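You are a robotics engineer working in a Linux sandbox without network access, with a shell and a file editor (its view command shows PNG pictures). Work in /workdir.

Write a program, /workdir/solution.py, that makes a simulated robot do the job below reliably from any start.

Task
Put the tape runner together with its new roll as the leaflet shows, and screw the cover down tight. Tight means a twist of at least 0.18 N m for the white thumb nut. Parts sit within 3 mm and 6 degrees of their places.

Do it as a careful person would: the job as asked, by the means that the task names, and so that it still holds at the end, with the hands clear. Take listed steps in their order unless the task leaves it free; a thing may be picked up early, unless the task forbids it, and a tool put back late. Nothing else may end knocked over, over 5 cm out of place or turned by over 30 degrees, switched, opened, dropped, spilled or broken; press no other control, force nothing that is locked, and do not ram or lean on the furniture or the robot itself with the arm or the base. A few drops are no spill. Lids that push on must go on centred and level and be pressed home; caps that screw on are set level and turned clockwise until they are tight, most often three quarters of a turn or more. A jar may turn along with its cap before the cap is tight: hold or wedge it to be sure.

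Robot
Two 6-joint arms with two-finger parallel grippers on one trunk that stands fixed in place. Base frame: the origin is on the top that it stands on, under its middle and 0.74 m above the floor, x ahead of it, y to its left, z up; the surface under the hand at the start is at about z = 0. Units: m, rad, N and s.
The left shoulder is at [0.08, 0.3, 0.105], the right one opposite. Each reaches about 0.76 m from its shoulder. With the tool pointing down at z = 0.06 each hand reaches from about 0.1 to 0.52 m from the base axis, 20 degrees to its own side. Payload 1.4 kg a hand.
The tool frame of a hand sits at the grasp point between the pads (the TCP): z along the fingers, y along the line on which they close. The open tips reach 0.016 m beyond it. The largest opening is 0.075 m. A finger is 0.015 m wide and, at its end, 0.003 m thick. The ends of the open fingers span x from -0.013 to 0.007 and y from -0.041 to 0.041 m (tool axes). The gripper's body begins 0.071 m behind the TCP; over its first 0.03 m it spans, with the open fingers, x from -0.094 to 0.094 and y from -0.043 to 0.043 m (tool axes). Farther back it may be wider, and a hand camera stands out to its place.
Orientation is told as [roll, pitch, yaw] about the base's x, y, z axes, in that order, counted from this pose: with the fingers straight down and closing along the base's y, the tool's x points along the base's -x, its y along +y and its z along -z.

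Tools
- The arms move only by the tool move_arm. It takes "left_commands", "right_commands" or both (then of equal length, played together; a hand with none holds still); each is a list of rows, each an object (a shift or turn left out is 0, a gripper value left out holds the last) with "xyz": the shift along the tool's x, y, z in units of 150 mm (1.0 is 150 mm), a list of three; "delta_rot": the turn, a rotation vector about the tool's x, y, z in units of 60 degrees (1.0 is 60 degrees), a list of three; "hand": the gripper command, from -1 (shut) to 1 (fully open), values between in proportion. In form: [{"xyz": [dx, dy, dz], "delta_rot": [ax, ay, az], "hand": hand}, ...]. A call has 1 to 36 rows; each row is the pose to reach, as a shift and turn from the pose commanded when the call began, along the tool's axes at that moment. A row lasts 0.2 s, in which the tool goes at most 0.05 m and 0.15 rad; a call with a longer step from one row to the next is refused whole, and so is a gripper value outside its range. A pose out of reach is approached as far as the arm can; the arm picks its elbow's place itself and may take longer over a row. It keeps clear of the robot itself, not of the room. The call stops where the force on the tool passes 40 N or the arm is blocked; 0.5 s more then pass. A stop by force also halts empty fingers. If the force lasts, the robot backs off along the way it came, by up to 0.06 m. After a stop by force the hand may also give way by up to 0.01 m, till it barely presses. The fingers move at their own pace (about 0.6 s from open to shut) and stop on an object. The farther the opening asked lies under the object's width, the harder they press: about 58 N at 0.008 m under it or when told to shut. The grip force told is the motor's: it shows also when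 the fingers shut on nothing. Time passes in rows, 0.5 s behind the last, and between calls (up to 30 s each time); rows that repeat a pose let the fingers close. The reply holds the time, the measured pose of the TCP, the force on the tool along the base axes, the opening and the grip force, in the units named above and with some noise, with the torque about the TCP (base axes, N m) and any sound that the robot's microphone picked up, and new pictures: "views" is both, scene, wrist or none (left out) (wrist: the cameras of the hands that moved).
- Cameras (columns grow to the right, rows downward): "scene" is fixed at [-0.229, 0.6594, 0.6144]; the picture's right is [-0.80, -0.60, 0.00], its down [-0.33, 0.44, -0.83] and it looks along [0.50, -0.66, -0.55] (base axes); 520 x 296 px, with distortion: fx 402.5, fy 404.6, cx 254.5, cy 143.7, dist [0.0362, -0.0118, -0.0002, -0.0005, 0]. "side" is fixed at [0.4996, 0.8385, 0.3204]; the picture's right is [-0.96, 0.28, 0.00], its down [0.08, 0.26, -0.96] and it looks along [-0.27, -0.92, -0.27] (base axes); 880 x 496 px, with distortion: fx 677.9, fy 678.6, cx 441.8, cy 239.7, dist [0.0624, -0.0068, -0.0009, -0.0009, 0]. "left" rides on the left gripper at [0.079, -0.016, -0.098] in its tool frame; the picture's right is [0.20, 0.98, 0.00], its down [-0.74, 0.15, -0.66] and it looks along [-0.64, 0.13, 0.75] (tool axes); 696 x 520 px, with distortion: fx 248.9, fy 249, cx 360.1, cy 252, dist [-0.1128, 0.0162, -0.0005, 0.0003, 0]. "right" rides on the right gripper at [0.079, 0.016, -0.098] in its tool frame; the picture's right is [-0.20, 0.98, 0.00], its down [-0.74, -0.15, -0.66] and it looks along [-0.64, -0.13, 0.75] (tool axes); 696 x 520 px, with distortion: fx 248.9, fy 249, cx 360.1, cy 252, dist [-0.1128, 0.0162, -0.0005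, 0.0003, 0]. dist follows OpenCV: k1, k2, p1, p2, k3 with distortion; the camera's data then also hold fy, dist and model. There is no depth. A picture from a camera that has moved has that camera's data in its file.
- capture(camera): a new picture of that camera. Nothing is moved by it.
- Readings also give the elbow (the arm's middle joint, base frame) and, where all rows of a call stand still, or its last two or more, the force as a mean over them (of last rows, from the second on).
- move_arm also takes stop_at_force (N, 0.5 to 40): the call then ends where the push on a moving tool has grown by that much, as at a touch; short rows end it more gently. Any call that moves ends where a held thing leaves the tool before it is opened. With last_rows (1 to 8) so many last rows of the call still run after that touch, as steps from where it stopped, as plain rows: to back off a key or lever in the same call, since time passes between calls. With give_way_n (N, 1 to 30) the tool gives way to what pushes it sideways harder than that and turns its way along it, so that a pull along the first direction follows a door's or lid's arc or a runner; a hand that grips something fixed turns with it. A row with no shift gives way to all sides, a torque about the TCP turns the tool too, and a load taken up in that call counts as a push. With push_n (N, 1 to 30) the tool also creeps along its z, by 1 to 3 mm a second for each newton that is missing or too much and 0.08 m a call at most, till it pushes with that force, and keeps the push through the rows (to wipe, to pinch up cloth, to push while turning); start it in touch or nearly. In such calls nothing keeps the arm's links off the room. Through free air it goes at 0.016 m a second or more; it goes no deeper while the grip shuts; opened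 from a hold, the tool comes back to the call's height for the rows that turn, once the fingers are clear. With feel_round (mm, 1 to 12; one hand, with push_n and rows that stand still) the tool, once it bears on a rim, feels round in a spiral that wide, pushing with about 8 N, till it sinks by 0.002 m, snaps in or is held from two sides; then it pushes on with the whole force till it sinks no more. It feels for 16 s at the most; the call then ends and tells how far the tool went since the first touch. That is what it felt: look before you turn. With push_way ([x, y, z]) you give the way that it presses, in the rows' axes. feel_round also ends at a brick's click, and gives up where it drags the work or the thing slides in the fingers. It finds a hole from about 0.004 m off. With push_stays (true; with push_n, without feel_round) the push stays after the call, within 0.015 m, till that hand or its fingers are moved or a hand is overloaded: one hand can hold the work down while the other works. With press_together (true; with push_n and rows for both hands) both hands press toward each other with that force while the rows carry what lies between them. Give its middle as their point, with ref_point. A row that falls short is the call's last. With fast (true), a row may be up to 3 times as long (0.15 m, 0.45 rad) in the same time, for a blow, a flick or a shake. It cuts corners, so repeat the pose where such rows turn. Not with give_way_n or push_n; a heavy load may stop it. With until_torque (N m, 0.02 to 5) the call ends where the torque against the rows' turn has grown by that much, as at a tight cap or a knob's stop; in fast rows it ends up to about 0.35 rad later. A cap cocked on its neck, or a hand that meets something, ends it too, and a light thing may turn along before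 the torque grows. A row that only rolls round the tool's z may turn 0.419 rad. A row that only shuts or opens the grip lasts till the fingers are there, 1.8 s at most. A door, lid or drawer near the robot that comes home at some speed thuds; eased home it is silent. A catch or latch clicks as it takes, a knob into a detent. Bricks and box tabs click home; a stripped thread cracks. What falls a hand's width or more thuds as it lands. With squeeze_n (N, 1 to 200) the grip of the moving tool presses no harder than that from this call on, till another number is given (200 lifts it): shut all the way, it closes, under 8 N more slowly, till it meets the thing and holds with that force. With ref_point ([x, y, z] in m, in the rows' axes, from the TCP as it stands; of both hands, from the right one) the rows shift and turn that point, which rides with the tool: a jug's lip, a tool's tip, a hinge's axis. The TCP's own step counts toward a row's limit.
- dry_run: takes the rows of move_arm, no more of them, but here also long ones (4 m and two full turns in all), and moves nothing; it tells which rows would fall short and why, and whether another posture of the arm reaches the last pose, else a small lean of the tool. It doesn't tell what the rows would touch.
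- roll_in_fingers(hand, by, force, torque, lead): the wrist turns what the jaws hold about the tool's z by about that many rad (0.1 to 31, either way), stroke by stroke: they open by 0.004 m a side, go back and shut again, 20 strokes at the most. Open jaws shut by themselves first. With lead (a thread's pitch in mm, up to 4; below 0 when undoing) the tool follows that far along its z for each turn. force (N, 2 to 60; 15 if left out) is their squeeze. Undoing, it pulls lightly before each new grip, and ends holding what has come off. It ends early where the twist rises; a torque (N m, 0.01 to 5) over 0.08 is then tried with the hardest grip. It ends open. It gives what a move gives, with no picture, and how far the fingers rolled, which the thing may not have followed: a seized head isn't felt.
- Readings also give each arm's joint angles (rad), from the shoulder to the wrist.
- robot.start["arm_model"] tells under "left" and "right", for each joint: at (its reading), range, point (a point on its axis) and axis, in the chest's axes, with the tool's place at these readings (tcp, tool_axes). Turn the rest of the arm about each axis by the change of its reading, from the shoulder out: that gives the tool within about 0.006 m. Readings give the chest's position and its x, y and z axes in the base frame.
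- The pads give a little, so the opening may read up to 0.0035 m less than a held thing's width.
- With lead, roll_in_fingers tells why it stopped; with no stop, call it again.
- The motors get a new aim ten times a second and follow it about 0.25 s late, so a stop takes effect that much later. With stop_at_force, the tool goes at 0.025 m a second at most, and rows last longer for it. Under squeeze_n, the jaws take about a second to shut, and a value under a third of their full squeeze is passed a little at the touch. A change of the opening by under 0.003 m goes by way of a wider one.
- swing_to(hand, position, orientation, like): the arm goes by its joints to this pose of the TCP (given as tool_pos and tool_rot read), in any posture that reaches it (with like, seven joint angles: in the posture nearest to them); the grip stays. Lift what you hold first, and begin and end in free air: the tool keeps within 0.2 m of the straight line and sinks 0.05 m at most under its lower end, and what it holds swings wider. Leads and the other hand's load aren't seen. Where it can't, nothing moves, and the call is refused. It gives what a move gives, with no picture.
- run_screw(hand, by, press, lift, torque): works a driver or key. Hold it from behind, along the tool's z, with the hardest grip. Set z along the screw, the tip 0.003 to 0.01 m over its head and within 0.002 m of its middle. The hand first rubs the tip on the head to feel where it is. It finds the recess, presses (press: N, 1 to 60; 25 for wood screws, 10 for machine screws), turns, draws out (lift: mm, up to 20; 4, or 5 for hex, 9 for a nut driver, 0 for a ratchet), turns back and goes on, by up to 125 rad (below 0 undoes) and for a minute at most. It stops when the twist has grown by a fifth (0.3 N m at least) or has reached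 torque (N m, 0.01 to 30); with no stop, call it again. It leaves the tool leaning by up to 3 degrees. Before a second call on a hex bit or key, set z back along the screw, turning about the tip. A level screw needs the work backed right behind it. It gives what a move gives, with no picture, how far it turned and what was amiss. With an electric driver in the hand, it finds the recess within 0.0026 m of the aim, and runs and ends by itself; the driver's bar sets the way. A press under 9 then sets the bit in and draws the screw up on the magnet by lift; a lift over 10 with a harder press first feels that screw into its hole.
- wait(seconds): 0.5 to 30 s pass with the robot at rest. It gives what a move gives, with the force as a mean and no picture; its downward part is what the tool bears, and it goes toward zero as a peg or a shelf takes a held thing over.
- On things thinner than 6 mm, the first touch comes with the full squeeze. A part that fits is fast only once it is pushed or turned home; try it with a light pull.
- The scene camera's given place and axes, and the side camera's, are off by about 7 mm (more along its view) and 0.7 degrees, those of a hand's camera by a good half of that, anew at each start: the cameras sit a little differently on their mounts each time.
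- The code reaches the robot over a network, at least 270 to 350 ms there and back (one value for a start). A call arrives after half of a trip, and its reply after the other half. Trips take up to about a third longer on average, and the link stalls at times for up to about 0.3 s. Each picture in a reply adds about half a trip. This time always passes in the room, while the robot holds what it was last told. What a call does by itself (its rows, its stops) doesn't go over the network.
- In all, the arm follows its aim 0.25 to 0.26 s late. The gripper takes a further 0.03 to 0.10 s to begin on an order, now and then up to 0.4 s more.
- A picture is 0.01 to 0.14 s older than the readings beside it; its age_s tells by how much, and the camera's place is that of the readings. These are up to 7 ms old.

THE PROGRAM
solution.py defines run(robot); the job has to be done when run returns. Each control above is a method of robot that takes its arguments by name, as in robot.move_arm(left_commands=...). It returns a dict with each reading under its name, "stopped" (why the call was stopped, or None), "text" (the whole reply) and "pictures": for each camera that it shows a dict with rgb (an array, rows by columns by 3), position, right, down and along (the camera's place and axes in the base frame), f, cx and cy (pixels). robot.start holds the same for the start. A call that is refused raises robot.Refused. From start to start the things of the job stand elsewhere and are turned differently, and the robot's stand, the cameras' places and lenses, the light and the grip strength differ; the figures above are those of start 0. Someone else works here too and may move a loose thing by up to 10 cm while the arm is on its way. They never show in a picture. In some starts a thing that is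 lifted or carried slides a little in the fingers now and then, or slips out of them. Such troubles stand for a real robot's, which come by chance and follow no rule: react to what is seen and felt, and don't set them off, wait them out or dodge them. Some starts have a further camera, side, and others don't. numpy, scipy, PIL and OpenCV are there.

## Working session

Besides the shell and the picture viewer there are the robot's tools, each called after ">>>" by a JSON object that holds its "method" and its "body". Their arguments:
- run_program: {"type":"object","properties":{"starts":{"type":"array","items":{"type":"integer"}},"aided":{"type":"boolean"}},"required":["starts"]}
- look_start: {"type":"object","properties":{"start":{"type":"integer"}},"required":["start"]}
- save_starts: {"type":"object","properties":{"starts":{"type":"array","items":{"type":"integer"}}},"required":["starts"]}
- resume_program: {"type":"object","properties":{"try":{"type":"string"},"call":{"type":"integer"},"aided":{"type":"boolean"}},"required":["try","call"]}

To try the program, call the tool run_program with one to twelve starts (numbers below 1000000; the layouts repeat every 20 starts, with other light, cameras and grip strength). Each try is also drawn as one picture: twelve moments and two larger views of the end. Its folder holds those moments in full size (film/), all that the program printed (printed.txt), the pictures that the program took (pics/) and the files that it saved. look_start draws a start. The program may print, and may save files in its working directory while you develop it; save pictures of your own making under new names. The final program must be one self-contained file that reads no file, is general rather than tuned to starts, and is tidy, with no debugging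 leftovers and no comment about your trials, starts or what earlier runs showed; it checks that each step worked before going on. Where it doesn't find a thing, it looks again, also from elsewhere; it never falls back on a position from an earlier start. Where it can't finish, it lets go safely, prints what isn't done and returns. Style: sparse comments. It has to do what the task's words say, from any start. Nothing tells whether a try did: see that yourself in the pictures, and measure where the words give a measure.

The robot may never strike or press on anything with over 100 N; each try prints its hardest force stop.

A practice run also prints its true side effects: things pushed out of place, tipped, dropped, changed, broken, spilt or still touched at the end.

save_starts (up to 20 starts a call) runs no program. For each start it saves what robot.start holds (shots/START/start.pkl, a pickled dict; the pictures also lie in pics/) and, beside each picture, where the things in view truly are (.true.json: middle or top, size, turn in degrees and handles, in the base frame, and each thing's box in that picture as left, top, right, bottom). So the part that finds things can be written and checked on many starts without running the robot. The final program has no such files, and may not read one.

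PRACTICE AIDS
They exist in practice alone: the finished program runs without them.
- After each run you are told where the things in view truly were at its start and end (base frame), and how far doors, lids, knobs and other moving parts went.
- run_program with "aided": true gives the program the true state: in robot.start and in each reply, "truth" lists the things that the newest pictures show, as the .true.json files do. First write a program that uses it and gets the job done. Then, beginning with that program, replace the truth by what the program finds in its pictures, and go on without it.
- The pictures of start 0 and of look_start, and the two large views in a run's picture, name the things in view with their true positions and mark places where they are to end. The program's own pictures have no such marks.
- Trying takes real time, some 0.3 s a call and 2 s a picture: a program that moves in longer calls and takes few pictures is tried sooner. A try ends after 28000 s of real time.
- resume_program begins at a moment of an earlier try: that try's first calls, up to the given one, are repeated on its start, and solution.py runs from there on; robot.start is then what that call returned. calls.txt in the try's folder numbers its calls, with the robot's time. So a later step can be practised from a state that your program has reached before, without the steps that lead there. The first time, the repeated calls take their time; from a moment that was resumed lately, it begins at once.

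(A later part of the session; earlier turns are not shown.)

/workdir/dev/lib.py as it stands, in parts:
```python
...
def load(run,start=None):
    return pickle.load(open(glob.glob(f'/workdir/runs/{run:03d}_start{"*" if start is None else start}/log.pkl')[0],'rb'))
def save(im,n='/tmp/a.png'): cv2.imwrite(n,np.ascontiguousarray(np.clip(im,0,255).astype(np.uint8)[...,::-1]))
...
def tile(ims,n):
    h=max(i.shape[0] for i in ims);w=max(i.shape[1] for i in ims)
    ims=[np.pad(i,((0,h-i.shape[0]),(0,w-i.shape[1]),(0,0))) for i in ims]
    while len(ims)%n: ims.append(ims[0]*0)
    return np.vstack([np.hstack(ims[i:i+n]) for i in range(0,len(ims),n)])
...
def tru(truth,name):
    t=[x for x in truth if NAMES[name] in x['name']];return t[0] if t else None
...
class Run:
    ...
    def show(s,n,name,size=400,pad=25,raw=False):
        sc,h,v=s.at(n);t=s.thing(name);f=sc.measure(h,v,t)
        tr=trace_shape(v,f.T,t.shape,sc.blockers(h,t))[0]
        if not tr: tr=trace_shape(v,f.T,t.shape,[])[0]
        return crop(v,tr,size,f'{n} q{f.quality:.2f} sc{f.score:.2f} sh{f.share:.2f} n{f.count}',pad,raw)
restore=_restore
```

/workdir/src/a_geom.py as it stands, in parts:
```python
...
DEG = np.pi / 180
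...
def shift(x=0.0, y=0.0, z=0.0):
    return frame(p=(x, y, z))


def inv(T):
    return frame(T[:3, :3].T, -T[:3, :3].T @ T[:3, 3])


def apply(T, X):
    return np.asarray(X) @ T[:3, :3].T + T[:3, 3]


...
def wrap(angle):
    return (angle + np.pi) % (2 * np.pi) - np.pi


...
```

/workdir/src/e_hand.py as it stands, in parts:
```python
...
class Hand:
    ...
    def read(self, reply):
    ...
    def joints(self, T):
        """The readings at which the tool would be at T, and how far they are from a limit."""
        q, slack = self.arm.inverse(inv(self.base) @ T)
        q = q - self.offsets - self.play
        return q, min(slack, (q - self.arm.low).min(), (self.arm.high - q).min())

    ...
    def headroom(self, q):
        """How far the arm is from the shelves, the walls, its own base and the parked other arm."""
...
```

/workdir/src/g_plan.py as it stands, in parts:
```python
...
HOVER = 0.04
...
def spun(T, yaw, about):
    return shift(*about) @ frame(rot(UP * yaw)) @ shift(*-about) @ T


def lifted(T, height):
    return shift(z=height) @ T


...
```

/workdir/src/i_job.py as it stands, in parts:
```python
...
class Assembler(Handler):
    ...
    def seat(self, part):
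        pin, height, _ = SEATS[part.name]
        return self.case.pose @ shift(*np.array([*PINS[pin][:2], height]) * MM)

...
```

```bash
cd /workdir; ls runs | tail -3; sed -n '/^#86 take_part/,/^#145/p' runs/019_start40/trace.txt | cut -c1-190
```

```text
017_start0
018_start0
019_start40
#86 take_part guide roller
#86 take guide roller . 0.0298
   plan guide roller cost1.8 right pitch -8->-8 yaw 0->60 to [280.  97.  13.] 0.5s
   87 mv l n19 at [221. 341. 140.] short [-0.7 -1.   0.5] [-0.3  0.  -0.3] F[ 2.1 -0.6  0.5] T0.03 w63.8   
   88 mv r n12 at [ 144. -184.   64.] short [ 0.2 -1.3 -1.8] [ 0.1 -0.2 -0.1] F[ 0.4 -0.4  0.3] T0.02 w29.8   
   89 see guide roller True q0.81 sc0.60 sh1.00 su2 d[-0.3  0.6 -0.2] [ 0.  0. -0.] tilt0.2r 
#89 pick right guide roller [-4.  0. 24.]
   90 mv r n3 at [ 148. -185.   42.] short [ 0.1 -0.1 -1.1] [-0.1 -0.4  0.2] F[0.4 0.9 0.9] T-0.04 w29.8   
   91 see guide roller True q0.87 sc0.60 sh1.00 su8 d[ 0.9 -1.5 -0.1] [0.1 0.  0.3] tilt0.2r 
   92 mv r n2 at [ 151. -185.   23.] short [-0.1 -0.   0. ] [-0.1 -0.   0.2] F[-0.3  0.4  0.8] T-0.02 w29.8   
   93 see guide roller True q0.85 sc0.49 sh1.00 su2 d[ 1.3  0.  -0.2] [-3.4  8.6  0.5] tilt9.3 
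Setback: the guide roller is not between the fingers.
#93 recover
   94 mv l n1 at [222. 341. 139.] short [ 0.7 -0.2  0.4] [-0.   0.2 -0.1] F[ 0.1 -1.   0.6] T0.02 w63.8   
   95 mv r n10 at [ 150. -184.   99.] short [-0.3 -1.   1.4] [-0.2  0.2 -0.1] F[-0.1 -0.2 -1.2] T-0.02 w29.8   
#95 step
#95 take_part guide roller
#95 take guide roller . 0.0298
   plan guide roller cost1.5 right pitch 1->-8 yaw -6->69 to [281.  97.  13.] 0.5s
   96 mv r n2 at [ 155. -189.   63.] short [-0.4  2.   0. ] [0.2 0.6 0. ] F[1.1 0.  0.6] T0.00 w29.8   
   97 see guide roller True q0.81 sc0.48 sh1.00 su1 d[-0.5  0.4  0.5] [ 0.   0.4 -0. ] tilt9.7 
   97 detect guide roller [ 156. -185.    8.] tilt10.6
#97 pick right guide roller [-4.  0. 24.]
   98 mv r n2 at [ 155. -186.   40.] short [ 0.3  1.  -0.4] [0.2 0.2 0. ] F[-0.3  0.1  1.6] T0.03 w29.8   
   99 see guide roller True q0.78 sc0.42 sh1.00 su0 d[-0.6 -0.1  1.4] [-0.3  0.4  0.1] tilt11.0 
   100 mv r n2 at [ 154. -185.   21.] short [ 1.2  0.5 -0.7] [ 0.3 -0.1  0.2] F[-0.4  0.7  0.8] T-0.03 w29.8   
   101 see guide roller True q0.76 sc0.43 sh1.00 su0 d[-0.1  0.1 -0.1] [ 0.1 -0.1  0. ] tilt10.9 
   102 mv r n1 at [ 155. -185.   20.] short [0.7 0.1 0.1] [ 0.3 -0.2 -0.1] F[-1.2  0.1  0.1] T-0.01 w29.8   
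   103 grip (0,) -> 13.5 F[1.  0.8 0.2] 
#103 hold right guide roller
#103 step
#103 fit_part right
#103 put_down right .
   104 mv r n13 at [ 257. -128.   44.] short [ 0.   0.8 -0.4] [-0.2 -0.3  0.4] F[0.7 0.2 0.6] T0.00 w13.5   
   105 see guide roller True q0.96 sc0.43 sh0.32 su1 d[-0.2 -0.2 -0.1] [ 0.1 -0.3  0.2] tilt0.3 
   106 mv r n4 at [ 257. -127.   30.] short [-0.7 -0.5 -0.3] [-0.   0.   0.1] F[ 0.3 -0.2  0.8] T0.00 w13.4   
#106 release right .
   107 grip (0.024,) -> 24.3 F[ 0.3 -0.7  0. ] 
   108 mv r n4 at [ 255. -130.   68.] short [-2.1 -1.   1.4] [-0.1  0.1 -0.1] F[ 0.7  0.9 -0.7] T0.01 w24.3   
   109 see guide roller True q0.99 sc0.75 sh1.00 su0 d[ 1.2 -0.5 -1. ] [-0.1  0.  -0.7] tilt0.0r 
#109 step
#109 take_part guide roller
#109 take guide roller . 0.0298
   plan guide roller cost1.2 right pitch -8->-8 yaw 46->60 to [281.  97.  13.] 1.1s
   110 mv r n1 at [ 255. -131.   71.] short [-1.2 -2.   0.2] [-0.4 -0.   0.1] F[0.9 0.5 0.2] T-0.02 w30.1   
   111 see guide roller True q0.98 sc0.72 sh1.00 su0 d[-0.   0.1 -0. ] [ 0.  -0.   0.1] tilt0.0r 
#111 pick right guide roller [-4. -0. 24.]
   112 mv r n2 at [ 256. -131.   51.] short [-0.2  0.  -1.2] [-0.1 -0.1 -0.1] F[ 1.3 -0.2  1.3] T0.01 w30.1   
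   113 see guide roller True q0.99 sc0.69 sh1.00 su0 d[-0.  0. -0.] [0.2 0.  1. ] tilt0.0r 
   114 mv r n2 at [ 257. -128.   33.] short [ 0.6 -0.8 -1.6] [-0.2 -0.1 -0.4] F[-0.1 -0.7  0.3] T0.02 w30.1   
   115 see guide roller True q0.95 sc0.63 sh1.00 su0 d[ 0.  0. -0.] [ 0.1 -0.   0.7] tilt0.0r 
   116 mv r n1 at [ 256. -129.   32.] short [ 1.2 -0.1 -0.1] [-0.2 -0.2 -0.4] F[1.2 1.2 0.2] T0.01 w30.1   
   117 mv r n1 at [ 256. -129.   31.] short [ 0.8 -0.1  0.3] [-0.  -0.1 -0.3] F[-0.4 -0.1  1.6] T0.05 w30.1   
   118 grip (0,) -> 12.9 F[ 0.2 -0.4  0.6] 
#118 hold right guide roller
#118 step
#118 fit_part right
#118 put_down right .
   119 mv r n6 at [ 257. -127.   43.] short [ 0.7 -0.4  0.2] [0.  0.  0.2] F[ 0.5 -0.7  1.5] T0.02 w12.9   
   120 see guide roller True q1.00 sc0.69 sh0.34 su0 d[-0.  -0.  -0.1] [-0.  -0.  -0.1] tilt0.1 
   121 mv r n4 at [ 257. -129.   31.] short [ 0.6  1.2 -0.7] [0.1 0.1 0.3] F[ 0.4 -0.3  3.5] T-0.03 w12.9   
#121 release right .
   122 grip (0.024,) -> 23.9 F[ 0.3 -1.3 -0.1] 
   123 mv r n4 at [ 253. -132.   67.] short [-0.  -0.3  2.1] [ 0.1 -0.1  0.1] F[ 0.  -0.4 -0.7] T0.01 w23.9   
   124 see guide roller True q1.00 sc0.79 sh1.00 su0 d[-0.5  0.1 -0.3] [-0.1 -0.   0.4] tilt0.0r 
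#124 step
#124 take_part guide roller
#124 take guide roller . 0.0298
   plan guide roller cost1.2 right pitch -8->-8 yaw 47->62 to [281.  97.  13.] 1.1s
   125 mv r n1 at [ 253. -133.   71.] short [-0.6  0.1  0.7] [0.3 0.1 0.3] F[ 0.2 -0.7 -1.1] T-0.04 w30.3   
   126 see guide roller True q0.99 sc0.75 sh1.00 su0 d[ 0.  -0.1 -0. ] [-0.1 -0.  -0.5] tilt0.0r 
#126 pick right guide roller [-4. -0. 24.]
   127 mv r n2 at [ 255. -130.   50.] short [ 0.1 -0.2 -0.8] [0.3 0.1 0.4] F[ 1.1 -0.5  0.7] T0.01 w30.3   
   128 see guide roller True q1.00 sc0.74 sh1.00 su0 d[ 0.   0.1 -0. ] [-0.1  0.  -0.6] tilt0.0r 
   129 mv r n2 at [ 257. -129.   32.] short [ 0.3  0.5 -0.3] [-0.2 -0.1  0.1] F[-0.7 -1.  -0.1] T-0.01 w30.3   
   130 see guide roller True q0.99 sc0.61 sh1.00 su1 d[ 0.  -0.1 -0. ] [-0.1 -0.  -0.8] tilt0.0r 
   131 grip (0,) -> 13.3 F[-0.9 -0.1  0.2] 
#131 hold right guide roller
#131 step
#131 fit_part right
#131 present right [280.  97.  13.]
   132 mv r n15 at [277.  94.  67.] short [ 2.   0.  -0.9] [-0.  -0.4 -0.6] F[-1.1 -1.6  1. ] T0.01 w13.3   misfit [ 0.   2.2 30.7] [0.4 0.  0. ]
   133 see case True q0.99 sc0.71 sh0.71 su2 d[ 0.   0.1 -0.1] [ 0.  -0.   0.1] tilt0.1r 
   133 see guide roller True q0.98 sc0.68 sh0.37 su1 d[-0.5 -0.  -0.3] [-0.  -0.1 -0.1] tilt0.1 misfit [ 0.1  0.8 31.5] [0.2 0.  0. ]
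#133 line_up right 0.0248
   134 mv r n2 at [277.  93.  61.] short [ 1.   0.  -0.1] [ 0.1 -0.4 -0. ] F[-0.2  0.8  0.7] T0.03 w13.3   misfit [-0.1  1.2 24.8] [0.4 0.1 0. ]
   135 see case True q0.93 sc0.68 sh0.68 su1 d[ 0.   0.1 -0. ] [-0. -0.  0.] tilt0.1r 
   135 see guide roller True q0.99 sc0.68 sh0.37 su0 d[ 0.   0.  -0.1] [-0.  -0.  -0.2] tilt0.3 misfit [-0.4  1.2 24.7] [0.3 0.2 0. ]
   136 mv r n1 at [277.  93.  59.] short [ 1.7 -0.3  2. ] [ 0.1 -0.2  0. ] F[2.  2.3 0.3] T0.02 w13.3   misfit [ 0.2  1.8 22.8] [0.2 0.1 0. ]
   137 see case True q0.96 sc0.66 sh0.64 su1 d[ 0.   0.1 -0.1] [ 0. -0.  0.] tilt0.1r 
   137 see guide roller True q1.00 sc0.66 sh0.36 su0 d[ 0. -0. -0.] [-0.  -0.  -0.2] tilt0.2 misfit [-0.3  1.2 22.3] [0.2 0.2 0. ]
   138 mv r n1 at [277.  93.  59.] short [1.  0.3 2.3] [ 0.2 -0.2  0. ] F[-0.2  0.6 -2.1] T0.00 w13.3   misfit [-0.3  1.  22.5] [0.2 0.2 0. ]
   139 see case True q0.96 sc0.66 sh0.64 su1 d[ 0.  0. -0.] [ 0. -0.  0.] tilt0.1r 
   139 see guide roller True q0.99 sc0.66 sh0.36 su0 d[ 0. -0. -0.] [-0.  -0.  -0.1] tilt0.2 misfit [-0.3  1.1 22.4] [0.2 0.2 0. ]
   140 mv r n4 at [278.  93.  51.] short [ 0.5  0.1 -0.3] [0.1 0.  0. ] F[2.2 4.  0.6] T0.02 w13.3   misfit [-0.1  0.5 15.1] [-0.   0.1  0. ]
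   141 see case True q0.97 sc0.70 sh0.55 su1 d[ 0.  0. -0.] [ 0. -0.  0.] tilt0.1r 
   141 see guide roller True q0.93 sc0.58 sh0.36 su0 d[ 0.  0. -0.] [-0.  -0.  -0.1] tilt0.1 misfit [-0.1  0.6 15.1] [0.  0.1 0. ]
   142 mv r n8 at [278.  93.  37.] short [ 0.4 -0.1 -1.7] [-0.2  0.1 -0. ] F[1.3 1.3 1.2] T0.02 w13.3   misfit [0.2 0.3 1.2] [-0.1 -0.2  0. ]
#142 release right .
   143 grip (0.024,) -> 24.2 F[-1.7 -2.2 -0.3] 
   144 mv r n4 at [276.  90.  76.] short [-0.2 -1.7  1. ] [-0.4  0.2 -0. ] F[-0.5 -2.  -1.3] T0.01 w24.2   
   145 see case True q0.97 sc0.70 sh0.75 su0 d[ 0.   0.  -0.1] [ 0. -0.  0.] tilt0.1r 
   145 see guide roller True q0.84 sc0.55 sh1.00 su0 d[0.4 0.  0. ] [ 0.6 -0.3  0. ] tilt0.8 misfit [-0.2  0.5  1.1] [-0.8 -0.1  0. ]
#145 step
```

```bash
cd /workdir; sed -n '/^#190 release/,$p' runs/019_start40/trace.txt | grep -v 'grip (0.04\|mv r n1 ' | sed 's/d\[[^]]*\] \[[^]]*\]//' | cut -c1-210 | awk 'NR<62 || NR>118'
```

```text
#190 release right .
   191 grip (0.024,) -> 24.2 F[-1.6 -2.8 -0.1] 
   192 mv r n4 at [276.  63. 103.] short [-0.9 -0.7  2.3] [ 0.  -0.   0.3] F[-0.4 -0.7 -1. ] T-0.01 w24.2   
   193 see cover True q0.97 sc0.69 sh0.77 su0  tilt0.7 misfit [-0.2 -0.5  0.2] [-0.6  0.3 -0.1]
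   193 see case False q0.99 sc0.42 sh0.00 su4  tilt0.1r 
#193 step
#193 step
   194 mv r n14 at [272. -92.  52.] short [-0.6 -0.7 -0.7] [-0.3 -0.1 -0.2] F[ 0.5 -0.3  1. ] T0.00 w24.2   
   195 detect thumb nut [225. -89.  12.] tilt8.0
   195 detect thumb nut [225. -89.  12.] tilt8.0
#195 take_part thumb nut
#195 take thumb nut . 0.0151
   plan thumb nut cost1.5 right pitch -8->-0 yaw 13->117 to [275.   7.  50.] 1.0s
   196 mv r n3 at [215. -91.  65.] short [0.3 0.5 2. ] [ 0.  -0.3 -0. ] F[1.4 1.4 0. ] T0.01 w44.0   
   197 see thumb nut True q0.91 sc0.58 sh1.00 su4  tilt6.3 
   197 detect thumb nut [223. -89.  15.] tilt0.0r
   plan thumb nut cost1.0 right pitch -0->0 yaw 51->111 to [275.   7.  50.] 1.3s
   198 mv r n6 at [223. -91.  69.] short [-1.5  0.3 -0.8] [-0.2  0.6  0.4] F[-0.2  0.   0.7] T0.00 w44.0   
   199 see thumb nut True q0.99 sc0.75 sh1.00 su1  tilt0.0r 
#199 pick right thumb nut [-2. -2. 20.]
   200 mv r n2 at [221. -92.  47.] short [ 0.6  1.3 -1. ] [0.1 0.1 0.3] F[-0.4  0.6  0.3] T-0.08 w44.0   
   201 see thumb nut True q0.99 sc0.60 sh1.00 su0  tilt0.0r 
   202 mv r n2 at [222. -91.  30.] short [-0.1  0.7 -1.3] [0.2 0.2 0.2] F[ 1.1 -0.5  0.7] T-0.04 w44.0   
   203 see thumb nut True q0.99 sc0.53 sh1.00 su0  tilt0.0r 
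   205 grip (0,) -> 26.3 F[0.7 0.6 2.4] 
#205 hold right thumb nut
#205 step
#205 fit_part right
#205 present right [275.   7.  50.]
   206 mv r n17 at [275.   3.  84.] short [0.1 1.4 0.9] [-0.2 -0.2  0.1] F[0.  1.  0.3] T-0.04 w26.3   misfit [-1.3  0.1 14.3] [ 0.1 -0.1  0. ]
   207 see cover True q1.00 sc0.80 sh0.51 su1  tilt0.1 misfit [-0.4 -0.2  0.4] [ 0.   0.1 -0.1]
   207 see thumb nut True q1.00 sc0.72 sh0.68 su0  tilt0.3 misfit [-1.8 -1.3 14.3] [-0.1  0.3  0. ]
#207 line_up right 0.0101
   208 mv r n2 at [275.   4.  80.] short [0.1 0.5 0.6] [ 0.1 -0.3 -0. ] F[-0.2 -2.3 -1.3] T-0.03 w26.3   misfit [-0.5  0.2  9.5] [0.3 0.1 0. ]
   209 see cover True q1.00 sc0.80 sh0.52 su1  tilt0.1 misfit [-0.4 -0.2  0.5] [-0.   0.1 -0.1]
   209 see thumb nut True q1.00 sc0.68 sh0.68 su0  tilt0.1 misfit [-0.1  0.2  9.7] [0.2 0.1 0. ]
   210 mv r n5 at [276.   4.  72.] short [-0.2  0.1 -1.3] [ 0.2 -0.2 -0. ] F[ 0.  -0.6  1.4] T0.03 w26.3   misfit [-0.2 -0.2  1.4] [0.2 0.2 0. ]
   211 see cover True q1.00 sc0.78 sh0.51 su3  tilt0.2 misfit [-0.4 -0.2  0.5] [-0.1  0.1 -0.1]
   211 see thumb nut True q1.00 sc0.61 sh0.67 su0  tilt0.1 misfit [-0.   0.1  1.6] [0.1 0.2 0. ]
   212 mv r n2 at [276.   4.  71.] short [-0.1  0.1 -1.4] [ 0.2 -0.1  0.1] F[ 0.1 -0.7  1.2] T0.00 w26.3   misfit [-0.2 -0.1  0.9] [0.1 0.2 0. ]
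#212 release right .
   213 grip (0.0376,) -> 37.4 F[-1.2 -1.6 -0.5] 
   214 mv r n4 at [276.   5. 108.] short [-0.6 -0.5  1.6] [ 0.  -0.   0.1] F[-0.1  0.6 -0.9] T-0.05 w37.4   
   215 see cover True q0.98 sc0.76 sh0.57 su0  tilt0.2 misfit [-0.4 -0.2  0.5] [-0.1  0.1 -0.1]
   215 see thumb nut True q0.97 sc0.74 sh1.00 su1  tilt0.9 misfit [-0.1  0.6  0.4] [-0.4  0.7  0. ]
#215 step
#215 step
#215 tighten
   216 mv r n19 at [ 222. -339.  139.] short [-2.5 -0.7  1. ] [-0.3  0.3 -0.4] F[ 1.6 -0.3  1.4] T0.03 w37.4   
   217 mv l n18 at [272.   6.  93.] short [ 0.  -0.2 -1.4] [ 0.1 -0.1  0.4] F[-0.5 -0.4  0.8] T-0.01 w43.5   
   218 see cover True q0.97 sc0.76 sh0.49 su5  tilt0.2 misfit [-0.  -0.2  0.4] [-0.1  0.2 -0. ]
   218 see thumb nut True q1.00 sc0.60 sh1.00 su1  tilt0.9 misfit [0.1 0.5 0.9] [-0.7  0.5  0. ]
   219 mv l n2 at [272.   5.  74.] short [ 0.3  0.4 -1.2] [-0.1  0.   0.3] F[-0.7 -0.6  1.3] T-0.04 w43.5   
   220 mv l n1 at [272.   5.  74.] short [ 0.3  0.4 -1.2] [-0.1  0.   0.3] F[ 0.  -0.1  0.1] T-0.01 w43.5   
   221 see cover True q0.95 sc0.76 sh0.43 su3  tilt0.2 misfit [ 0.1 -0.1  0.4] [-0.1  0.2 -0. ]
   221 see thumb nut True q0.99 sc0.61 sh1.00 su1  tilt0.8 misfit [0.1 0.5 1. ] [-0.3  0.8  0. ]
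   222 mv l n1 at [272.   7.  72.] short [-0.3 -1.   0.4] [-0.  -0.3 -0. ] F[ 0.5 -1.5  1. ] T0.01 w43.5   
   223 mv l n1 at [272.   7.  72.] short [-0.  -0.8  0.5] [-0.  -0.3  0.1] F[-0.5  0.3  0.4] T-0.03 w43.5   
   224 grip (0,) -> 26.2 F[-0.8  0.7  1. ] 
   225 mv l n22 at [276.   9.  70.] short [-0.2 -0.6 -2.3] [-0.  -0.  -1.3] F[ 0.7 -1.   9.6] T0.04 w26.2   
   226 mv l n1 at [276.   9.  71.] short [-0.1 -0.1 -0.5] [-0.1  0.1 -0.1] F[-0.7  1.6  0.9] T0.01 w26.2   
   282 mv l n1 at [269.   9.  70.] short [ 0.1 -0.1  1.1] [-0.1 -0.1  0.3] F[ 0.8 -1.3 -0.5] T-0.01 w43.7   
   283 grip (0,) -> 26.9 F[-1.   0.   0.6] 
   284 mv l n22 at [273.  11.  68.] short [ 0.8  0.2 -2.3] [-0.1 -0.1 -0.7] F[-0.5 -2.   7.6] T0.04 w26.9   
   285 mv l n1 at [273.  12.  69.] short [-0.4 -0.4 -0.7] [ 0.1 -0.1 -0.1] F[-2.4  2.1  0.7] T0.00 w26.9   
   287 mv l n21 at [269.   9.  70.] short [0.5 0.  0.5] [-0.1 -0.4  0.5] F[ 1.6 -2.3  0.9] T-0.04 w43.6   
   288 see cover True q0.96 sc0.75 sh0.40 su0  tilt0.2 misfit [ 0.2 -0.1  0.4] [ 0.1  0.3 -0. ]
   288 see thumb nut True q0.99 sc0.60 sh1.00 su0  tilt1.8 misfit [ 0.2  0.5 -0.9] [1.6 1.  0. ]
   289 mv l n1 at [269.   9.  70.] short [0.1 0.  0.3] [ 0.  -0.1 -0. ] F[ 1.5 -1.7 -0.9] T-0.01 w43.6   
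   290 grip (0,) -> 26.4 F[ 0.9 -0.8  0.7] 
   291 mv l n22 at [273.  11.  70.] short [ 0.7  0.1 -2.8] [ 0.2 -0.3 -0.6] F[-0.1 -2.7  8.9] T0.05 w26.4   
   292 mv l n1 at [273.  12.  71.] short [-0.3 -0.2 -0.5] [ 0.1 -0.1 -0.1] F[-1.6  0.6  1.1] T0.03 w26.4   
   294 mv l n21 at [269.   9.  71.] short [ 0.3 -0.2  1. ] [ 0.1 -0.1  0.5] F[ 1.6 -2.3 -0.6] T0.00 w43.6   
   295 see cover True q0.95 sc0.76 sh0.40 su0  tilt0.2 misfit [ 0.1 -0.1  0.4] [ 0.2  0.3 -0. ]
   295 see thumb nut True q0.99 sc0.64 sh1.00 su0  tilt1.9 misfit [ 0.2  0.5 -1.3] [1.8 1.  0. ]
   296 grip (0,) -> 26.7 F[-2.4  1.4  0.7] 
   297 mv l n22 at [269.   8.  71.] short [ 4.   3.4 -3.9] [   0.1   -0.2 -149.8] F[-1.7  1.8 -0.9] T-0.01 w26.7 stopped in row 3 (left hand): the torque grew by the amount asked; the commanded pose is now the 
   298 mv l n1 at [269.   8.  71.] short [-0.   0.1  0. ] [-0.  0. -0.] F[-1.6  1.3  0. ] T0.00 w26.7   
   300 mv l n1 at [270.   9.  70.] short [-0.4 -0.1  0.7] [0.1 0.1 0.1] F[ 0.6 -0.8  0.2] T0.00 w43.6   
   301 see cover True q0.94 sc0.76 sh0.41 su0  tilt0.2 misfit [ 0.1 -0.1  0.4] [ 0.2  0.3 -0. ]
   301 see thumb nut True q0.99 sc0.65 sh1.00 su0  tilt2.1 misfit [ 0.2  0.4 -1.5] [2.  1.1 0. ]
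   302 grip (0,) -> 26.6 F[-0.1 -1.   0.2] 
#302 snug left [273.   9.  48.] . 0.0400
   303 mv l n1 at [270.   9.  69.] short [ 0.7 -0.2 -5.9] [ 0.5 -0.1 -0.1] F[ 2.7 -2.4 14.8] T-0.03 w26.6   
   304 mv l n1 at [269.   9.  69.] short [ 1.1  0.2 -5.8] [ 0.5 -0.5 -0.9] F[ 0.4  1.2 12.8] T0.06 w26.6   
   305 mv l n1 at [269.   9.  69.] short [ 1.4  0.5 -6.3] [ 0.4 -0.6 -0.6] F[-1.7  1.9 11. ] T0.06 w26.6   
   306 mv l n1 at [268.   9.  69.] short [ 1.7  0.3 -6.7] [ 0.6 -0.6 -1. ] F[ 0.9 -0.6 17.3] T0.05 w26.6   
   307 mv l n1 at [268.  10.  69.] short [ 1.8  0.3 -7.2] [ 0.4 -0.7 -1.2] F[-0.1  0.9 14.7] T0.00 w26.6   
   308 mv l n1 at [268.  10.  68.] short [ 2.2  0.2 -7.4] [ 0.6 -0.3 -1.1] F[ 1.2 -0.2 15.1] T0.07 w26.6   
   309 mv l n1 at [268.  10.  68.] short [ 2.4  0.2 -7.6] [ 0.5 -0.3 -1.2] F[ 0.9  0.  16.9] T0.03 w26.6   
   310 mv l n1 at [268.  11.  68.] short [ 2.   0.2 -8. ] [ 0.5 -0.4 -0.8] F[-0.4  0.1 16.5] T0.07 w26.6   
   311 mv l n1 at [268.  11.  68.] short [ 2.1  0.1 -8.5] [ 0.4 -0.4 -1. ] F[-0.2  1.  16.2] T0.03 w26.6   
   312 mv l n1 at [269.  12.  70.] short [-0.9 -0.8 -1.7] [ 0.3 -0.1 -0.2] F[-0.7  1.   3.4] T0.02 w26.6   
   314 mv l n9 at [270.   9.  69.] short [ 0.2 -0.1  1.1] [-0.1 -0.5  0.4] F[ 0.6 -1.2  0. ] T-0.03 w43.7   
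   315 see cover True q0.95 sc0.77 sh0.40 su1  tilt0.2 misfit [ 0.1 -0.1  0.4] [ 0.2  0.3 -0. ]
   315 see thumb nut True q0.99 sc0.66 sh1.00 su0  tilt2.2 misfit [ 0.3  0.3 -1.7] [1.9 1.1 0. ]
   316 mv l n1 at [269.  10.  69.] short [ 0.  -0.5  1.3] [-0.2 -0.6  0.4] F[ 1.9 -1.3 -0.2] T-0.04 w43.7   
   317 mv l n1 at [269.  10.  69.] short [-0.1 -0.7  0.9] [-0.2 -0.2  0.1] F[ 2.  -2.1 -0.6] T-0.02 w43.7   
   318 grip (0,) -> 26.6 F[-1.8  1.4  1.2] 
   319 mv l n22 at [271.  11.  67.] short [ 1.8  0.9 -2.1] [ 0.2 -0.2 -0.7] F[-0.1 -2.7  6.2] T0.06 w26.6   
   320 mv l n1 at [271.  11.  68.] short [ 0.1  0.  -0.5] [ 0.1 -0.1 -0.1] F[ 0.1 -2.5  3.1] T0.03 w26.6   
   322 mv l n21 at [268.   9.  69.] short [0.7 0.1 0.4] [-0.1 -0.2  0.2] F[ 1.1 -2.2  0.5] T0.00 w43.7   
   323 see cover True q0.95 sc0.75 sh0.40 su1  tilt0.2 misfit [ 0.1 -0.1  0.4] [ 0.2  0.3 -0. ]
   323 see thumb nut True q0.99 sc0.60 sh1.00 su0  tilt2.0 misfit [ 0.2  0.3 -2. ] [1.7 1.2 0. ]
   324 mv l n1 at [268.   9.  69.] short [ 0.1 -0.3  0.4] [-0.1 -0.2  0.2] F[ 2.  -1.5  0.1] T0.00 w43.7   
   325 grip (0,) -> 26.7 F[-1.6  2.2 -0.2] 
   326 mv l n22 at [270.  12.  68.] short [ 1.8 -0.7 -2.6] [-0.2 -0.1 -1. ] F[-1.7  3.   5.6] T0.01 w26.7   
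   327 mv l n1 at [270.  12.  68.] short [ 0.7  0.5 -0.4] [ 0.1 -0.1  0.1] F[-0.1 -0.1  3.7] T0.01 w26.7   
   329 mv l n21 at [267.   9.  69.] short [1.4 0.1 0.6] [-0.  -0.   0.5] F[ 1.6 -0.6 -0.1] T-0.07 w43.8   
   330 see cover True q0.97 sc0.77 sh0.40 su1  tilt0.3 misfit [ 0.1 -0.1  0.4] [ 0.2  0.3 -0. ]
   330 see thumb nut True q0.99 sc0.63 sh1.00 su0  tilt2.0 misfit [ 0.3  0.3 -2.3] [1.6 1.3 0. ]
   331 grip (0,) -> 26.9 F[-1.3  0.2  0. ] 
   332 mv l n22 at [270.  12.  68.] short [ 0.8  0.4 -2.5] [ 0.1 -0.1 -0.7] F[ 0.3 -2.   8.2] T0.07 w26.9   
   333 mv l n1 at [270.  12.  68.] short [ 0.   0.1 -0.6] [-0.1 -0.1 -0.1] F[-1.3  3.3  0.6] T0.00 w26.9   
   335 mv l n21 at [267.   9.  69.] short [-0.6  0.1  0.5] [-0.1 -0.1  0.4] F[-1.   0.1 -0.9] T-0.02 w43.9   
   336 see cover True q0.96 sc0.75 sh0.40 su0  tilt0.3 misfit [ 0.1 -0.1  0.4] [ 0.2  0.3 -0. ]
   336 see thumb nut True q0.99 sc0.61 sh1.00 su0  tilt2.0 misfit [ 0.3  0.2 -2.7] [1.5 1.4 0. ]
   337 grip (0,) -> 26.6 F[-1.7  2.6 -0.5] 
   338 mv l n22 at [269.  12.  67.] short [ 1.6  0.6 -2.2] [ 0.5 -0.3 -0.4] F[-1.9  1.1  4.7] T-0.01 w26.6   
   339 mv l n1 at [269.  11.  67.] short [ 0.   0.3 -0.4] [ 0.  -0.2 -0.1] F[-1.7  0.   2.1] T-0.02 w26.6   
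   341 mv l n21 at [267.   9.  69.] short [-0.6  0.2  0.1] [-0.3 -0.3  0.2] F[ 1.9 -2.4 -0.1] T-0.02 w43.5   
   342 see cover True q0.97 sc0.76 sh0.39 su1  tilt0.3 misfit [ 0.1 -0.1  0.4] [ 0.2  0.3 -0. ]
   342 see thumb nut True q0.99 sc0.63 sh1.00 su1  tilt1.8 misfit [ 0.4  0.3 -3.1] [1.4 1.4 0. ]
   343 mv l n1 at [266.   9.  68.] short [-0.  -0.5  0.5] [-0.1 -0.1  0.2] F[ 0.9 -1.1  0.2] T-0.06 w43.5   
   344 grip (0,) -> 26.6 F[1.3 1.1 1.1] 
   345 mv l n22 at [267.  11.  67.] short [ 2.7  0.1 -2.4] [ 0.2 -0.3 -0.8] F[-0.8 -3.1  8.4] T0.05 w26.6   
   346 mv l n1 at [267.  11.  67.] short [ 0.4  0.3 -0.5] [ 0.1 -0.1 -0.1] F[-0.6  0.   1.9] T-0.01 w26.6   
   348 mv l n21 at [266.   8.  68.] short [-0.3  0.4  0.7] [ 0.  -0.1  0.3] F[ 1.  -1.6  0.9] T-0.01 w43.4   
   349 see cover True q0.98 sc0.78 sh0.39 su2  tilt0.3 misfit [ 0.1 -0.1  0.4] [ 0.2  0.3 -0. ]
   349 see thumb nut True q0.99 sc0.61 sh1.00 su1  tilt1.5 misfit [ 0.5  0.3 -3.5] [1.1 1.2 0. ]
   350 mv l n1 at [264.   9.  67.] short [-0.3 -0.5  1. ] [-0.2 -0.1  0.3] F[ 2.6 -2.1  0.3] T0.00 w43.4   
   351 mv l n1 at [264.   9.  67.] short [-0.2 -0.4  0.8] [ 0.  -0.1  0. ] F[ 0.8 -1.6  1.7] T-0.03 w43.4   
   352 grip (0,) -> 26.7 F[-2.   1.6  0.6] 
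   353 mv l n22 at [267.  11.  66.] short [ 1.2  0.7 -2.7] [ 0.4  0.  -0.5] F[ 1.8 -3.6  9.2] T0.04 w26.7   
   354 mv l n1 at [266.  11.  67.] short [ 0.1  0.  -0.4] [ 0.2  0.  -0. ] F[-0.7  1.5 -0.4] T-0.03 w26.7   
   356 mv l n21 at [263.   9.  67.] short [ 1.  -0.2  0.5] [-0.   0.   0.2] F[ 0.9 -1.7  0.6] T-0.04 w43.3   
   357 see cover True q0.97 sc0.77 sh0.37 su0  tilt0.3 misfit [ 0.1 -0.1  0.4] [ 0.2  0.3 -0. ]
   357 see thumb nut True q0.99 sc0.61 sh1.00 su1  tilt1.3 misfit [ 0.6  0.2 -4. ] [0.7 1.2 0. ]
   358 mv l n1 at [263.  10.  67.] short [ 1.1 -0.5  0.4] [-0.1 -0.   0. ] F[ 0.  -1.1 -0.3] T-0.01 w43.3   
   359 mv l n1 at [264.   9.  68.] short [ 0.1 -0.1 -0.2] [ 0.   0.  -0.1] F[ 0.   0.1 -1.3] T-0.03 w43.3   
   360 grip (0,) -> 26.7 F[-2.2  1.8 -0.7] 
   361 mv l n22 at [267.  13.  67.] short [ 1.4 -0.5 -2.7] [ 0.3 -0.1 -0.5] F[ 0.2 -2.9  9.3] T0.06 w26.7   
   362 mv l n1 at [267.  12.  68.] short [ 0.2  0.1 -0.8] [-0.   0.  -0.1] F[-1.2  3.6 -0.4] T-0.04 w26.7   
   364 mv l n21 at [264.  10.  69.] short [-0.  -1.3 -0.6] [0.1 0.  0. ] F[ 0.7 -0.4  1.3] T-0.04 w43.5   
   365 see cover True q0.98 sc0.77 sh0.39 su0  tilt0.3 misfit [ 0.1 -0.1  0.4] [ 0.2  0.3 -0. ]
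   365 see thumb nut True q0.98 sc0.59 sh1.00 su1  tilt0.9 misfit [ 0.6  0.2 -4.4] [0.1 1.  0. ]
   366 mv l n1 at [264.  10.  68.] short [-0.3 -0.7 -1.2] [-0.1 -0.   0. ] F[ 0.5 -0.4  0.6] T-0.04 w43.5   
   367 mv l n1 at [264.  10.  68.] short [-0.4 -0.5 -1. ] [0. 0. 0.] F[0.1 0.1 0.5] T-0.01 w43.5   
   368 grip (0,) -> 26.5 F[-2.   1.1  0.6] 
   369 mv l n22 at [266.  12.  67.] short [ 1.7  0.3 -3.1] [ 0.3 -0.1 -0.5] F[ 1.7 -3.   9. ] T0.05 w26.3   
   370 mv l n1 at [266.  12.  68.] short [-0.2 -0.1 -0.5] [ 0.1 -0.1 -0.1] F[-1.5  3.1 -0.9] T-0.02 w26.3   
   372 mv l n21 at [264.  10.  66.] short [ 0.3 -0.3  1.5] [-0.2  0.1 -0.1] F[ 1.8 -1.3  0.4] T-0.02 w43.4   
   373 see cover True q0.99 sc0.78 sh0.38 su0  tilt0.3 misfit [ 0.1 -0.1  0.4] [ 0.2  0.3 -0. ]
   373 see thumb nut True q0.98 sc0.58 sh1.00 su1  tilt1.1 misfit [ 0.6  0.  -4.8] [-0.5  0.9  0. ]
   374 grip (0,) -> 26.5 F[ 2.1 -1.4  1. ] 
   375 mv l n22 at [263.   6.  66.] short [ 4.4  6.5 -2.6] [ 1.9 -0.4 -3.4] F[-1.2 -4.3  9.5] T0.46 w26.5   
   376 mv l n1 at [262.   5.  66.] short [ 1.   1.4 -0.4] [ 0.3 -0.   0.3] F[-1.8  2.6  1.5] T-0.10 w26.5   
   378 mv l n21 at [263.  10.  66.] short [ 0.4 -0.1  0.6] [ 0.  -0.1  0.2] F[ 0.8 -1.1 -0.6] T0.03 w43.7   
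   379 see cover True q0.89 sc0.70 sh0.52 su18  tilt1.0 misfit [ 0.1 -0.1  0.4] [ 0.2  0.3 -0. ]
   379 see thumb nut True q0.99 sc0.67 sh1.00 su1  tilt1.3 misfit [ 0.6 -0.  -5. ] [-1.   0.7  0. ]
   380 mv l n1 at [262.   1.  68.] short [-0.8  0.9 -1.7] [0.3 0.3 0.2] F[-1.4  1.5 -0.3] T0.03 w43.7   
   381 mv l n1 at [262.   2.  68.] short [-0.7  0.4 -1.6] [0.3 0.3 0.2] F[ 0.1 -0.3  0. ] T0.00 w43.7   
   382 see cover True q0.99 sc0.76 sh0.53 su1  tilt0.3 misfit [ 0.1 -0.1  0.4] [ 0.2  0.3 -0. ]
   382 see thumb nut True q0.99 sc0.62 sh1.00 su0  tilt1.4 misfit [ 0.7 -0.1 -5.1] [-1.1  0.6  0. ]
   383 mv l n1 at [262.   3.  66.] short [-0.9 -1.   0.6] [ 0.1  0.  -0.3] F[-2.3  1.5  0. ] T-0.01 w43.7   
   384 mv l n1 at [262.   3.  66.] short [-1.  -0.9  0.6] [ 0.1  0.  -0.3] F[-1.7  2.1 -0.4] T0.00 w43.7   
   385 grip (0,) -> 26.1 F[-0.4  0.4  0.1] 
   386 mv l n22 at [258.  -1.  66.] short [ 6.4  5.8 -4.2] [  -0.4   -0.7 -146.6] F[ 1.2 -2.2  2.8] T-0.04 w26.1 stopped in row 5 (left hand): the torque grew by the amount asked; the commanded pose is now the 
   387 mv l n1 at [258.  -1.  66.] short [-0.  -0.1  0.1] [ 0. -0.  0.] F[ 1.7 -1.5  2.7] T-0.01 w26.1   
   389 mv l n1 at [262.   3.  65.] short [-1.3 -0.9  0.7] [-0.2  0.3  0.7] F[-1.1  1.4 -0.5] T-0.03 w43.1   
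   390 mv l n4 at [262.   3. 103.] short [-0.2  0.2  2.2] [-0.4  0.1  0.1] F[ 0.1 -0.6 -1.3] T-0.02 w43.1   
   391 see cover True q0.99 sc0.76 sh0.67 su12  tilt0.3 misfit [ 0.1 -0.1  0.4] [ 0.2  0.3 -0. ]
   391 see thumb nut True q1.00 sc0.76 sh1.00 su1  tilt1.3 misfit [ 0.7 -0.1 -5.3] [-1.1  0.2  0. ]
Setback: the thumb nut is not seen to be down and tight.
#391 recover
   392 mv l n1 at [264.   3. 103.] short [-0.6  0.9 -0.6] [0.2 0.1 0. ] F[0.9 0.1 0.8] T-0.03 w43.1   
#393 step
#393 tighten
   394 mv l n16 at [221. 341. 140.] short [-0.6 -0.9 -0.4] [-0.5  0.4 -0.6] F[ 1.4 -0.2 -0.4] T-0.01 w43.1   
   395 mv r n23 at [261.  -3.  88.] short [ 0.8  1.1 -1.6] [-0.1 -0.1  0.2] F[-0.4 -0.1  1.2] T-0.04 w43.3   
   396 see cover True q0.97 sc0.76 sh0.46 su3  tilt0.2 misfit [ 0.1 -0.1  0.4] [ 0.2  0.3 -0. ]
   396 see thumb nut True q0.94 sc0.70 sh1.00 su0  tilt1.3 misfit [ 0.7 -0.1 -5.1] [-0.9  0.4  0. ]
   397 mv r n2 at [261.  -4.  67.] short [ 0.7  1.4 -1.2] [-0.1  0.1  0.2] F[-0.1 -1.   1.2] T-0.02 w43.3   
   399 see cover True q0.97 sc0.80 sh0.39 su2  tilt0.2 misfit [ 0.2 -0.1  0.4] [ 0.2  0.3 -0. ]
   399 see thumb nut True q0.96 sc0.58 sh1.00 su1  tilt1.1 misfit [ 0.8 -0.1 -5.2] [-0.7  0.5  0. ]
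   401 grip (0,) -> 26.3 F[-0.6 -2.1  0.3] 
   402 mv r n22 at [262.  -4.  65.] short [-4.6  3.8 -3.7] [   0.5   -0.4 -149. ] F[0.3 1.8 3. ] T-0.12 w26.3 stopped in row 4 (right hand): the torque grew by the amount asked; the commanded pose is now the me
   406 see cover True q0.97 sc0.80 sh0.41 su1  tilt0.2 misfit [ 0.2 -0.1  0.4] [ 0.2  0.3 -0. ]
   406 see thumb nut True q0.94 sc0.60 sh1.00 su0  tilt1.0 misfit [ 0.8 -0.  -5.3] [-0.5  0.7  0. ]
   409 grip (0,) -> 26.4 F[-1.8 -2.3  0.2] 
#409 snug right [260.  -2.  44.] . 0.0600
The thumb nut takes 0.34 N m more than in running down.
   414 mv r n4 at [261.  -4. 103.] short [ 0.1 -0.8  2.2] [-0.  -0.  -0.1] F[ 0.  -0.1 -0.8] T-0.01 w43.2   
   415 see cover True q0.98 sc0.73 sh0.50 su2  tilt0.2 misfit [ 0.1 -0.1  0.4] [ 0.2  0.3 -0. ]
   415 see thumb nut True q0.95 sc0.75 sh1.00 su0  tilt0.9 misfit [ 0.8  0.1 -5.3] [-0.4  0.6  0. ]
#415 stand_clear
   416 mv r n20 at [ 223. -340.  141.] short [-3.1  0.3 -0.5] [-0.1  0.2 -0.6] F[-0.5 -0.3 -0.6] T0.06 w43.2   
The tape runner is put together and its cover is screwed down tight.
```

```bash
cd /workdir; export OMP_NUM_THREADS=1; cat > dev/nut.py <<'E'
import sys
exec(open('/workdir/dev/lib.py').read())
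log=load(int(sys.argv[1]),int(sys.argv[2]));last=None;tot=0
for n,l in enumerate(log):
    if l and l[2].get('truth') and l[0]=='move_arm':
        a,c=tru(l[2]['truth'],'thumb nut'),tru(l[2]['truth'],'cover')
        if not a or not c or a['centre'][2]<.045 or a['centre'][2]>.06: continue
        now=(a['yaw'],c['yaw'])
        if last and abs(wrap((now[0]-last[0])*DEG))>3*DEG:
            d=(last[0]-now[0]+60)%360-60;dc=wrap((last[1]-now[1])*DEG)/DEG;tot+=d-dc
            print(n,'nut turned',d,'case',round(dc),'total',round(tot),a['centre'],a['tilt'],'T',[l[2][s+'_torque'][2] for s in('left','right') if s+'_commands' in l[1]],(l[2]['stopped'] or '')[:18],l[2].get('sound') or '')
        last=now
E
python dev/nut.py 19 40
python - <<'E'
exec(open('dev/lib.py').read())
r=Run(19)
save(tile([r.show(n,'guide',300,25,raw) for raw in (1,0) for n in (89,91,93,97,101)],5))
sc=r.sc;restore(sc,r.states[('at',118)]);h=sc.hands[1];p=h.load;G=inv(p.local)
for k in range(24):
    T=spun(sc.seat(p),k*15*DEG,apply(sc.seat(p),p.shape.middle))
    a=[h.joints(X) for X in (T@G,lifted(T@G,.03),T@G@shift(z=-HOVER))]
    if min(x[1] for x in a)>0: print(k,[round(x[1],3) for x in a],a[1][0].round(2),[round(h.headroom(x[0]),3) for x in a])
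E
```

```text
225 nut turned 149.0 case 0 total 149 [0.28, 0.006, 0.057] 0 T [0.04]  
233 nut turned 113.0 case 0 total 262 [0.279, 0.006, 0.056] 0 T [-0.02] stopped in row 18  
242 nut turned 7.0 case 0 total 269 [0.279, 0.006, 0.056] 0 T [0.03]  
243 nut turned 7.0 case 0 total 276 [0.279, 0.006, 0.056] 0 T [0.05]  
244 nut turned 7.0 case 0 total 283 [0.279, 0.006, 0.056] 0 T [0.03]  
245 nut turned 8.0 case 0 total 291 [0.279, 0.006, 0.056] 0 T [0.05]  
246 nut turned 8.0 case 0 total 299 [0.279, 0.006, 0.056] 0 T [0.06]  
247 nut turned 7.0 case 0 total 306 [0.278, 0.006, 0.056] 0 T [0.02]  
248 nut turned 8.0 case 0 total 314 [0.278, 0.006, 0.056] 0 T [0.05]  
249 nut turned 8.0 case 1 total 321 [0.278, 0.006, 0.056] 0 T [0.07]  
256 nut turned 150.0 case 1 total 470 [0.278, 0.006, 0.056] 0 T [0.04]  
269 nut turned 7.0 case 0 total 477 [0.278, 0.007, 0.056] 0 T [0.05]  
270 nut turned 8.0 case 0 total 485 [0.278, 0.007, 0.056] 0 T [0.04]  
271 nut turned 7.0 case 0 total 492 [0.278, 0.007, 0.055] 0 T [0.03]  
272 nut turned 7.0 case 0 total 499 [0.278, 0.007, 0.055] 0 T [0.02]  
273 nut turned 8.0 case 0 total 507 [0.278, 0.007, 0.055] 0 T [0.07]  
274 nut turned 8.0 case 0 total 515 [0.278, 0.007, 0.055] 0 T [0.03]  
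275 nut turned 7.0 case 0 total 522 [0.278, 0.007, 0.055] 0 T [0.06]  
276 nut turned 7.0 case 0 total 529 [0.277, 0.007, 0.055] 0 T [0.05]  
284 nut turned 150.0 case 1 total 678 [0.277, 0.008, 0.055] 0 T [0.04]  
291 nut turned 150.0 case 1 total 827 [0.277, 0.008, 0.055] 0 T [0.05]  
304 nut turned 7.0 case 0 total 834 [0.278, 0.008, 0.055] 0 T [0.06]  
305 nut turned 7.0 case 0 total 841 [0.278, 0.008, 0.055] 0 T [0.06]  
306 nut turned 8.0 case 0 total 849 [0.278, 0.008, 0.054] 0 T [0.05]  
307 nut turned 7.0 case 0 total 856 [0.278, 0.008, 0.054] 0 T [0.0]  
308 nut turned 7.0 case 0 total 863 [0.277, 0.008, 0.054] 0 T [0.07]  
309 nut turned 8.0 case 0 total 871 [0.277, 0.008, 0.054] 0 T [0.03]  
310 nut turned 8.0 case 0 total 879 [0.277, 0.008, 0.054] 0 T [0.07]  
311 nut turned 7.0 case 0 total 886 [0.277, 0.008, 0.054] 0 T [0.03]  
319 nut turned 149.0 case 1 total 1034 [0.276, 0.008, 0.054] 0 T [0.06]  
326 nut turned 149.0 case 1 total 1182 [0.274, 0.009, 0.054] 0 T [0.01]  
332 nut turned 149.0 case 0 total 1331 [0.274, 0.008, 0.053] 0 T [0.07]  
338 nut turned 150.0 case 1 total 1480 [0.273, 0.008, 0.053] 0 T [-0.01]  
345 nut turned 150.0 case 2 total 1628 [0.272, 0.008, 0.052] 0 T [0.05]  
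353 nut turned 150.0 case 1 total 1777 [0.272, 0.008, 0.052] 0 T [0.04]  
361 nut turned 149.0 case 1 total 1925 [0.271, 0.009, 0.052] 0 T [0.06]  
369 nut turned 149.0 case 0 total 2074 [0.271, 0.009, 0.051] 0 T [0.05]  
375 nut turned 145.0 case 15 total 2204 [0.268, 0.001, 0.051] 0 T [0.46]  
411 nut turned 4.0 case 2 total 2206 [0.265, -0.005, 0.051] 0 T [0.4]  
0 [np.float64(0.323), np.float64(0.238), np.float64(0.24)] [ 1.1  0.8  1.   1.2  1.5 -0.5] [np.float64(0.065), np.float64(0.072), np.float64(0.078)]
1 [np.float64(0.33), np.float64(0.244), np.float64(0.22)] [ 1.1  0.8  1.   1.3  1.4 -0.7] [np.float64(0.064), np.float64(0.071), np.float64(0.077)]
2 [np.float64(0.338), np.float64(0.223), np.float64(0.192)] [ 1.1  0.8  1.   1.3  1.4 -1. ] [np.float64(0.065), np.float64(0.072), np.float64(0.075)]
3 [np.float64(0.314), np.float64(0.195), np.float64(0.159)] [ 1.1  0.8  1.   1.3  1.4 -1.2] [np.float64(0.067), np.float64(0.073), np.float64(0.079)]
4 [np.float64(0.283), np.float64(0.165), np.float64(0.123)] [ 1.1  0.8  1.   1.3  1.4 -1.5] [np.float64(0.069), np.float64(0.075), np.float64(0.082)]
5 [np.float64(0.251), np.float64(0.134), np.float64(0.087)] [ 1.1  0.7  1.   1.4  1.4 -1.8] [np.float64(0.073), np.float64(0.079), np.float64(0.084)]
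15 [np.float64(0.224), np.float64(0.128), np.float64(0.079)] [1.  0.7 1.  1.4 1.7 1.8] [np.float64(0.074), np.float64(0.073), np.float64(0.07)]
16 [np.float64(0.276), np.float64(0.158), np.float64(0.115)] [1.  0.8 1.  1.4 1.7 1.6] [np.float64(0.093), np.float64(0.095), np.float64(0.094)]
17 [np.float64(0.307), np.float64(0.188), np.float64(0.151)] [1.  0.8 1.  1.3 1.7 1.3] [np.float64(0.09), np.float64(0.095), np.float64(0.095)]
18 [np.float64(0.336), np.float64(0.216), np.float64(0.185)] [1.  0.8 1.  1.3 1.7 1.1] [np.float64(0.086), np.float64(0.092), np.float64(0.093)]
19 [np.float64(0.328), np.float64(0.24), np.float64(0.214)] [1.  0.8 1.  1.3 1.6 0.8] [np.float64(0.082), np.float64(0.088), np.float64(0.09)]
20 [np.float64(0.322), np.float64(0.237), np.float64(0.237)] [1.  0.8 0.9 1.2 1.6 0.5] [np.float64(0.077), np.float64(0.084), np.float64(0.088)]
21 [np.float64(0.319), np.float64(0.234), np.float64(0.239)] [1.1 0.8 0.9 1.2 1.6 0.3] [np.float64(0.073), np.float64(0.08), np.float64(0.083)]
22 [np.float64(0.318), np.float64(0.233), np.float64(0.239)] [1.1 0.8 0.9 1.2 1.6 0. ] [np.float64(0.07), np.float64(0.074), np.float64(0.077)]
23 [np.float64(0.319), np.float64(0.234), np.float64(0.24)] [ 1.1  0.8  0.9  1.2  1.5 -0.2] [np.float64(0.067), np.float64(0.071), np.float64(0.075)]
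```

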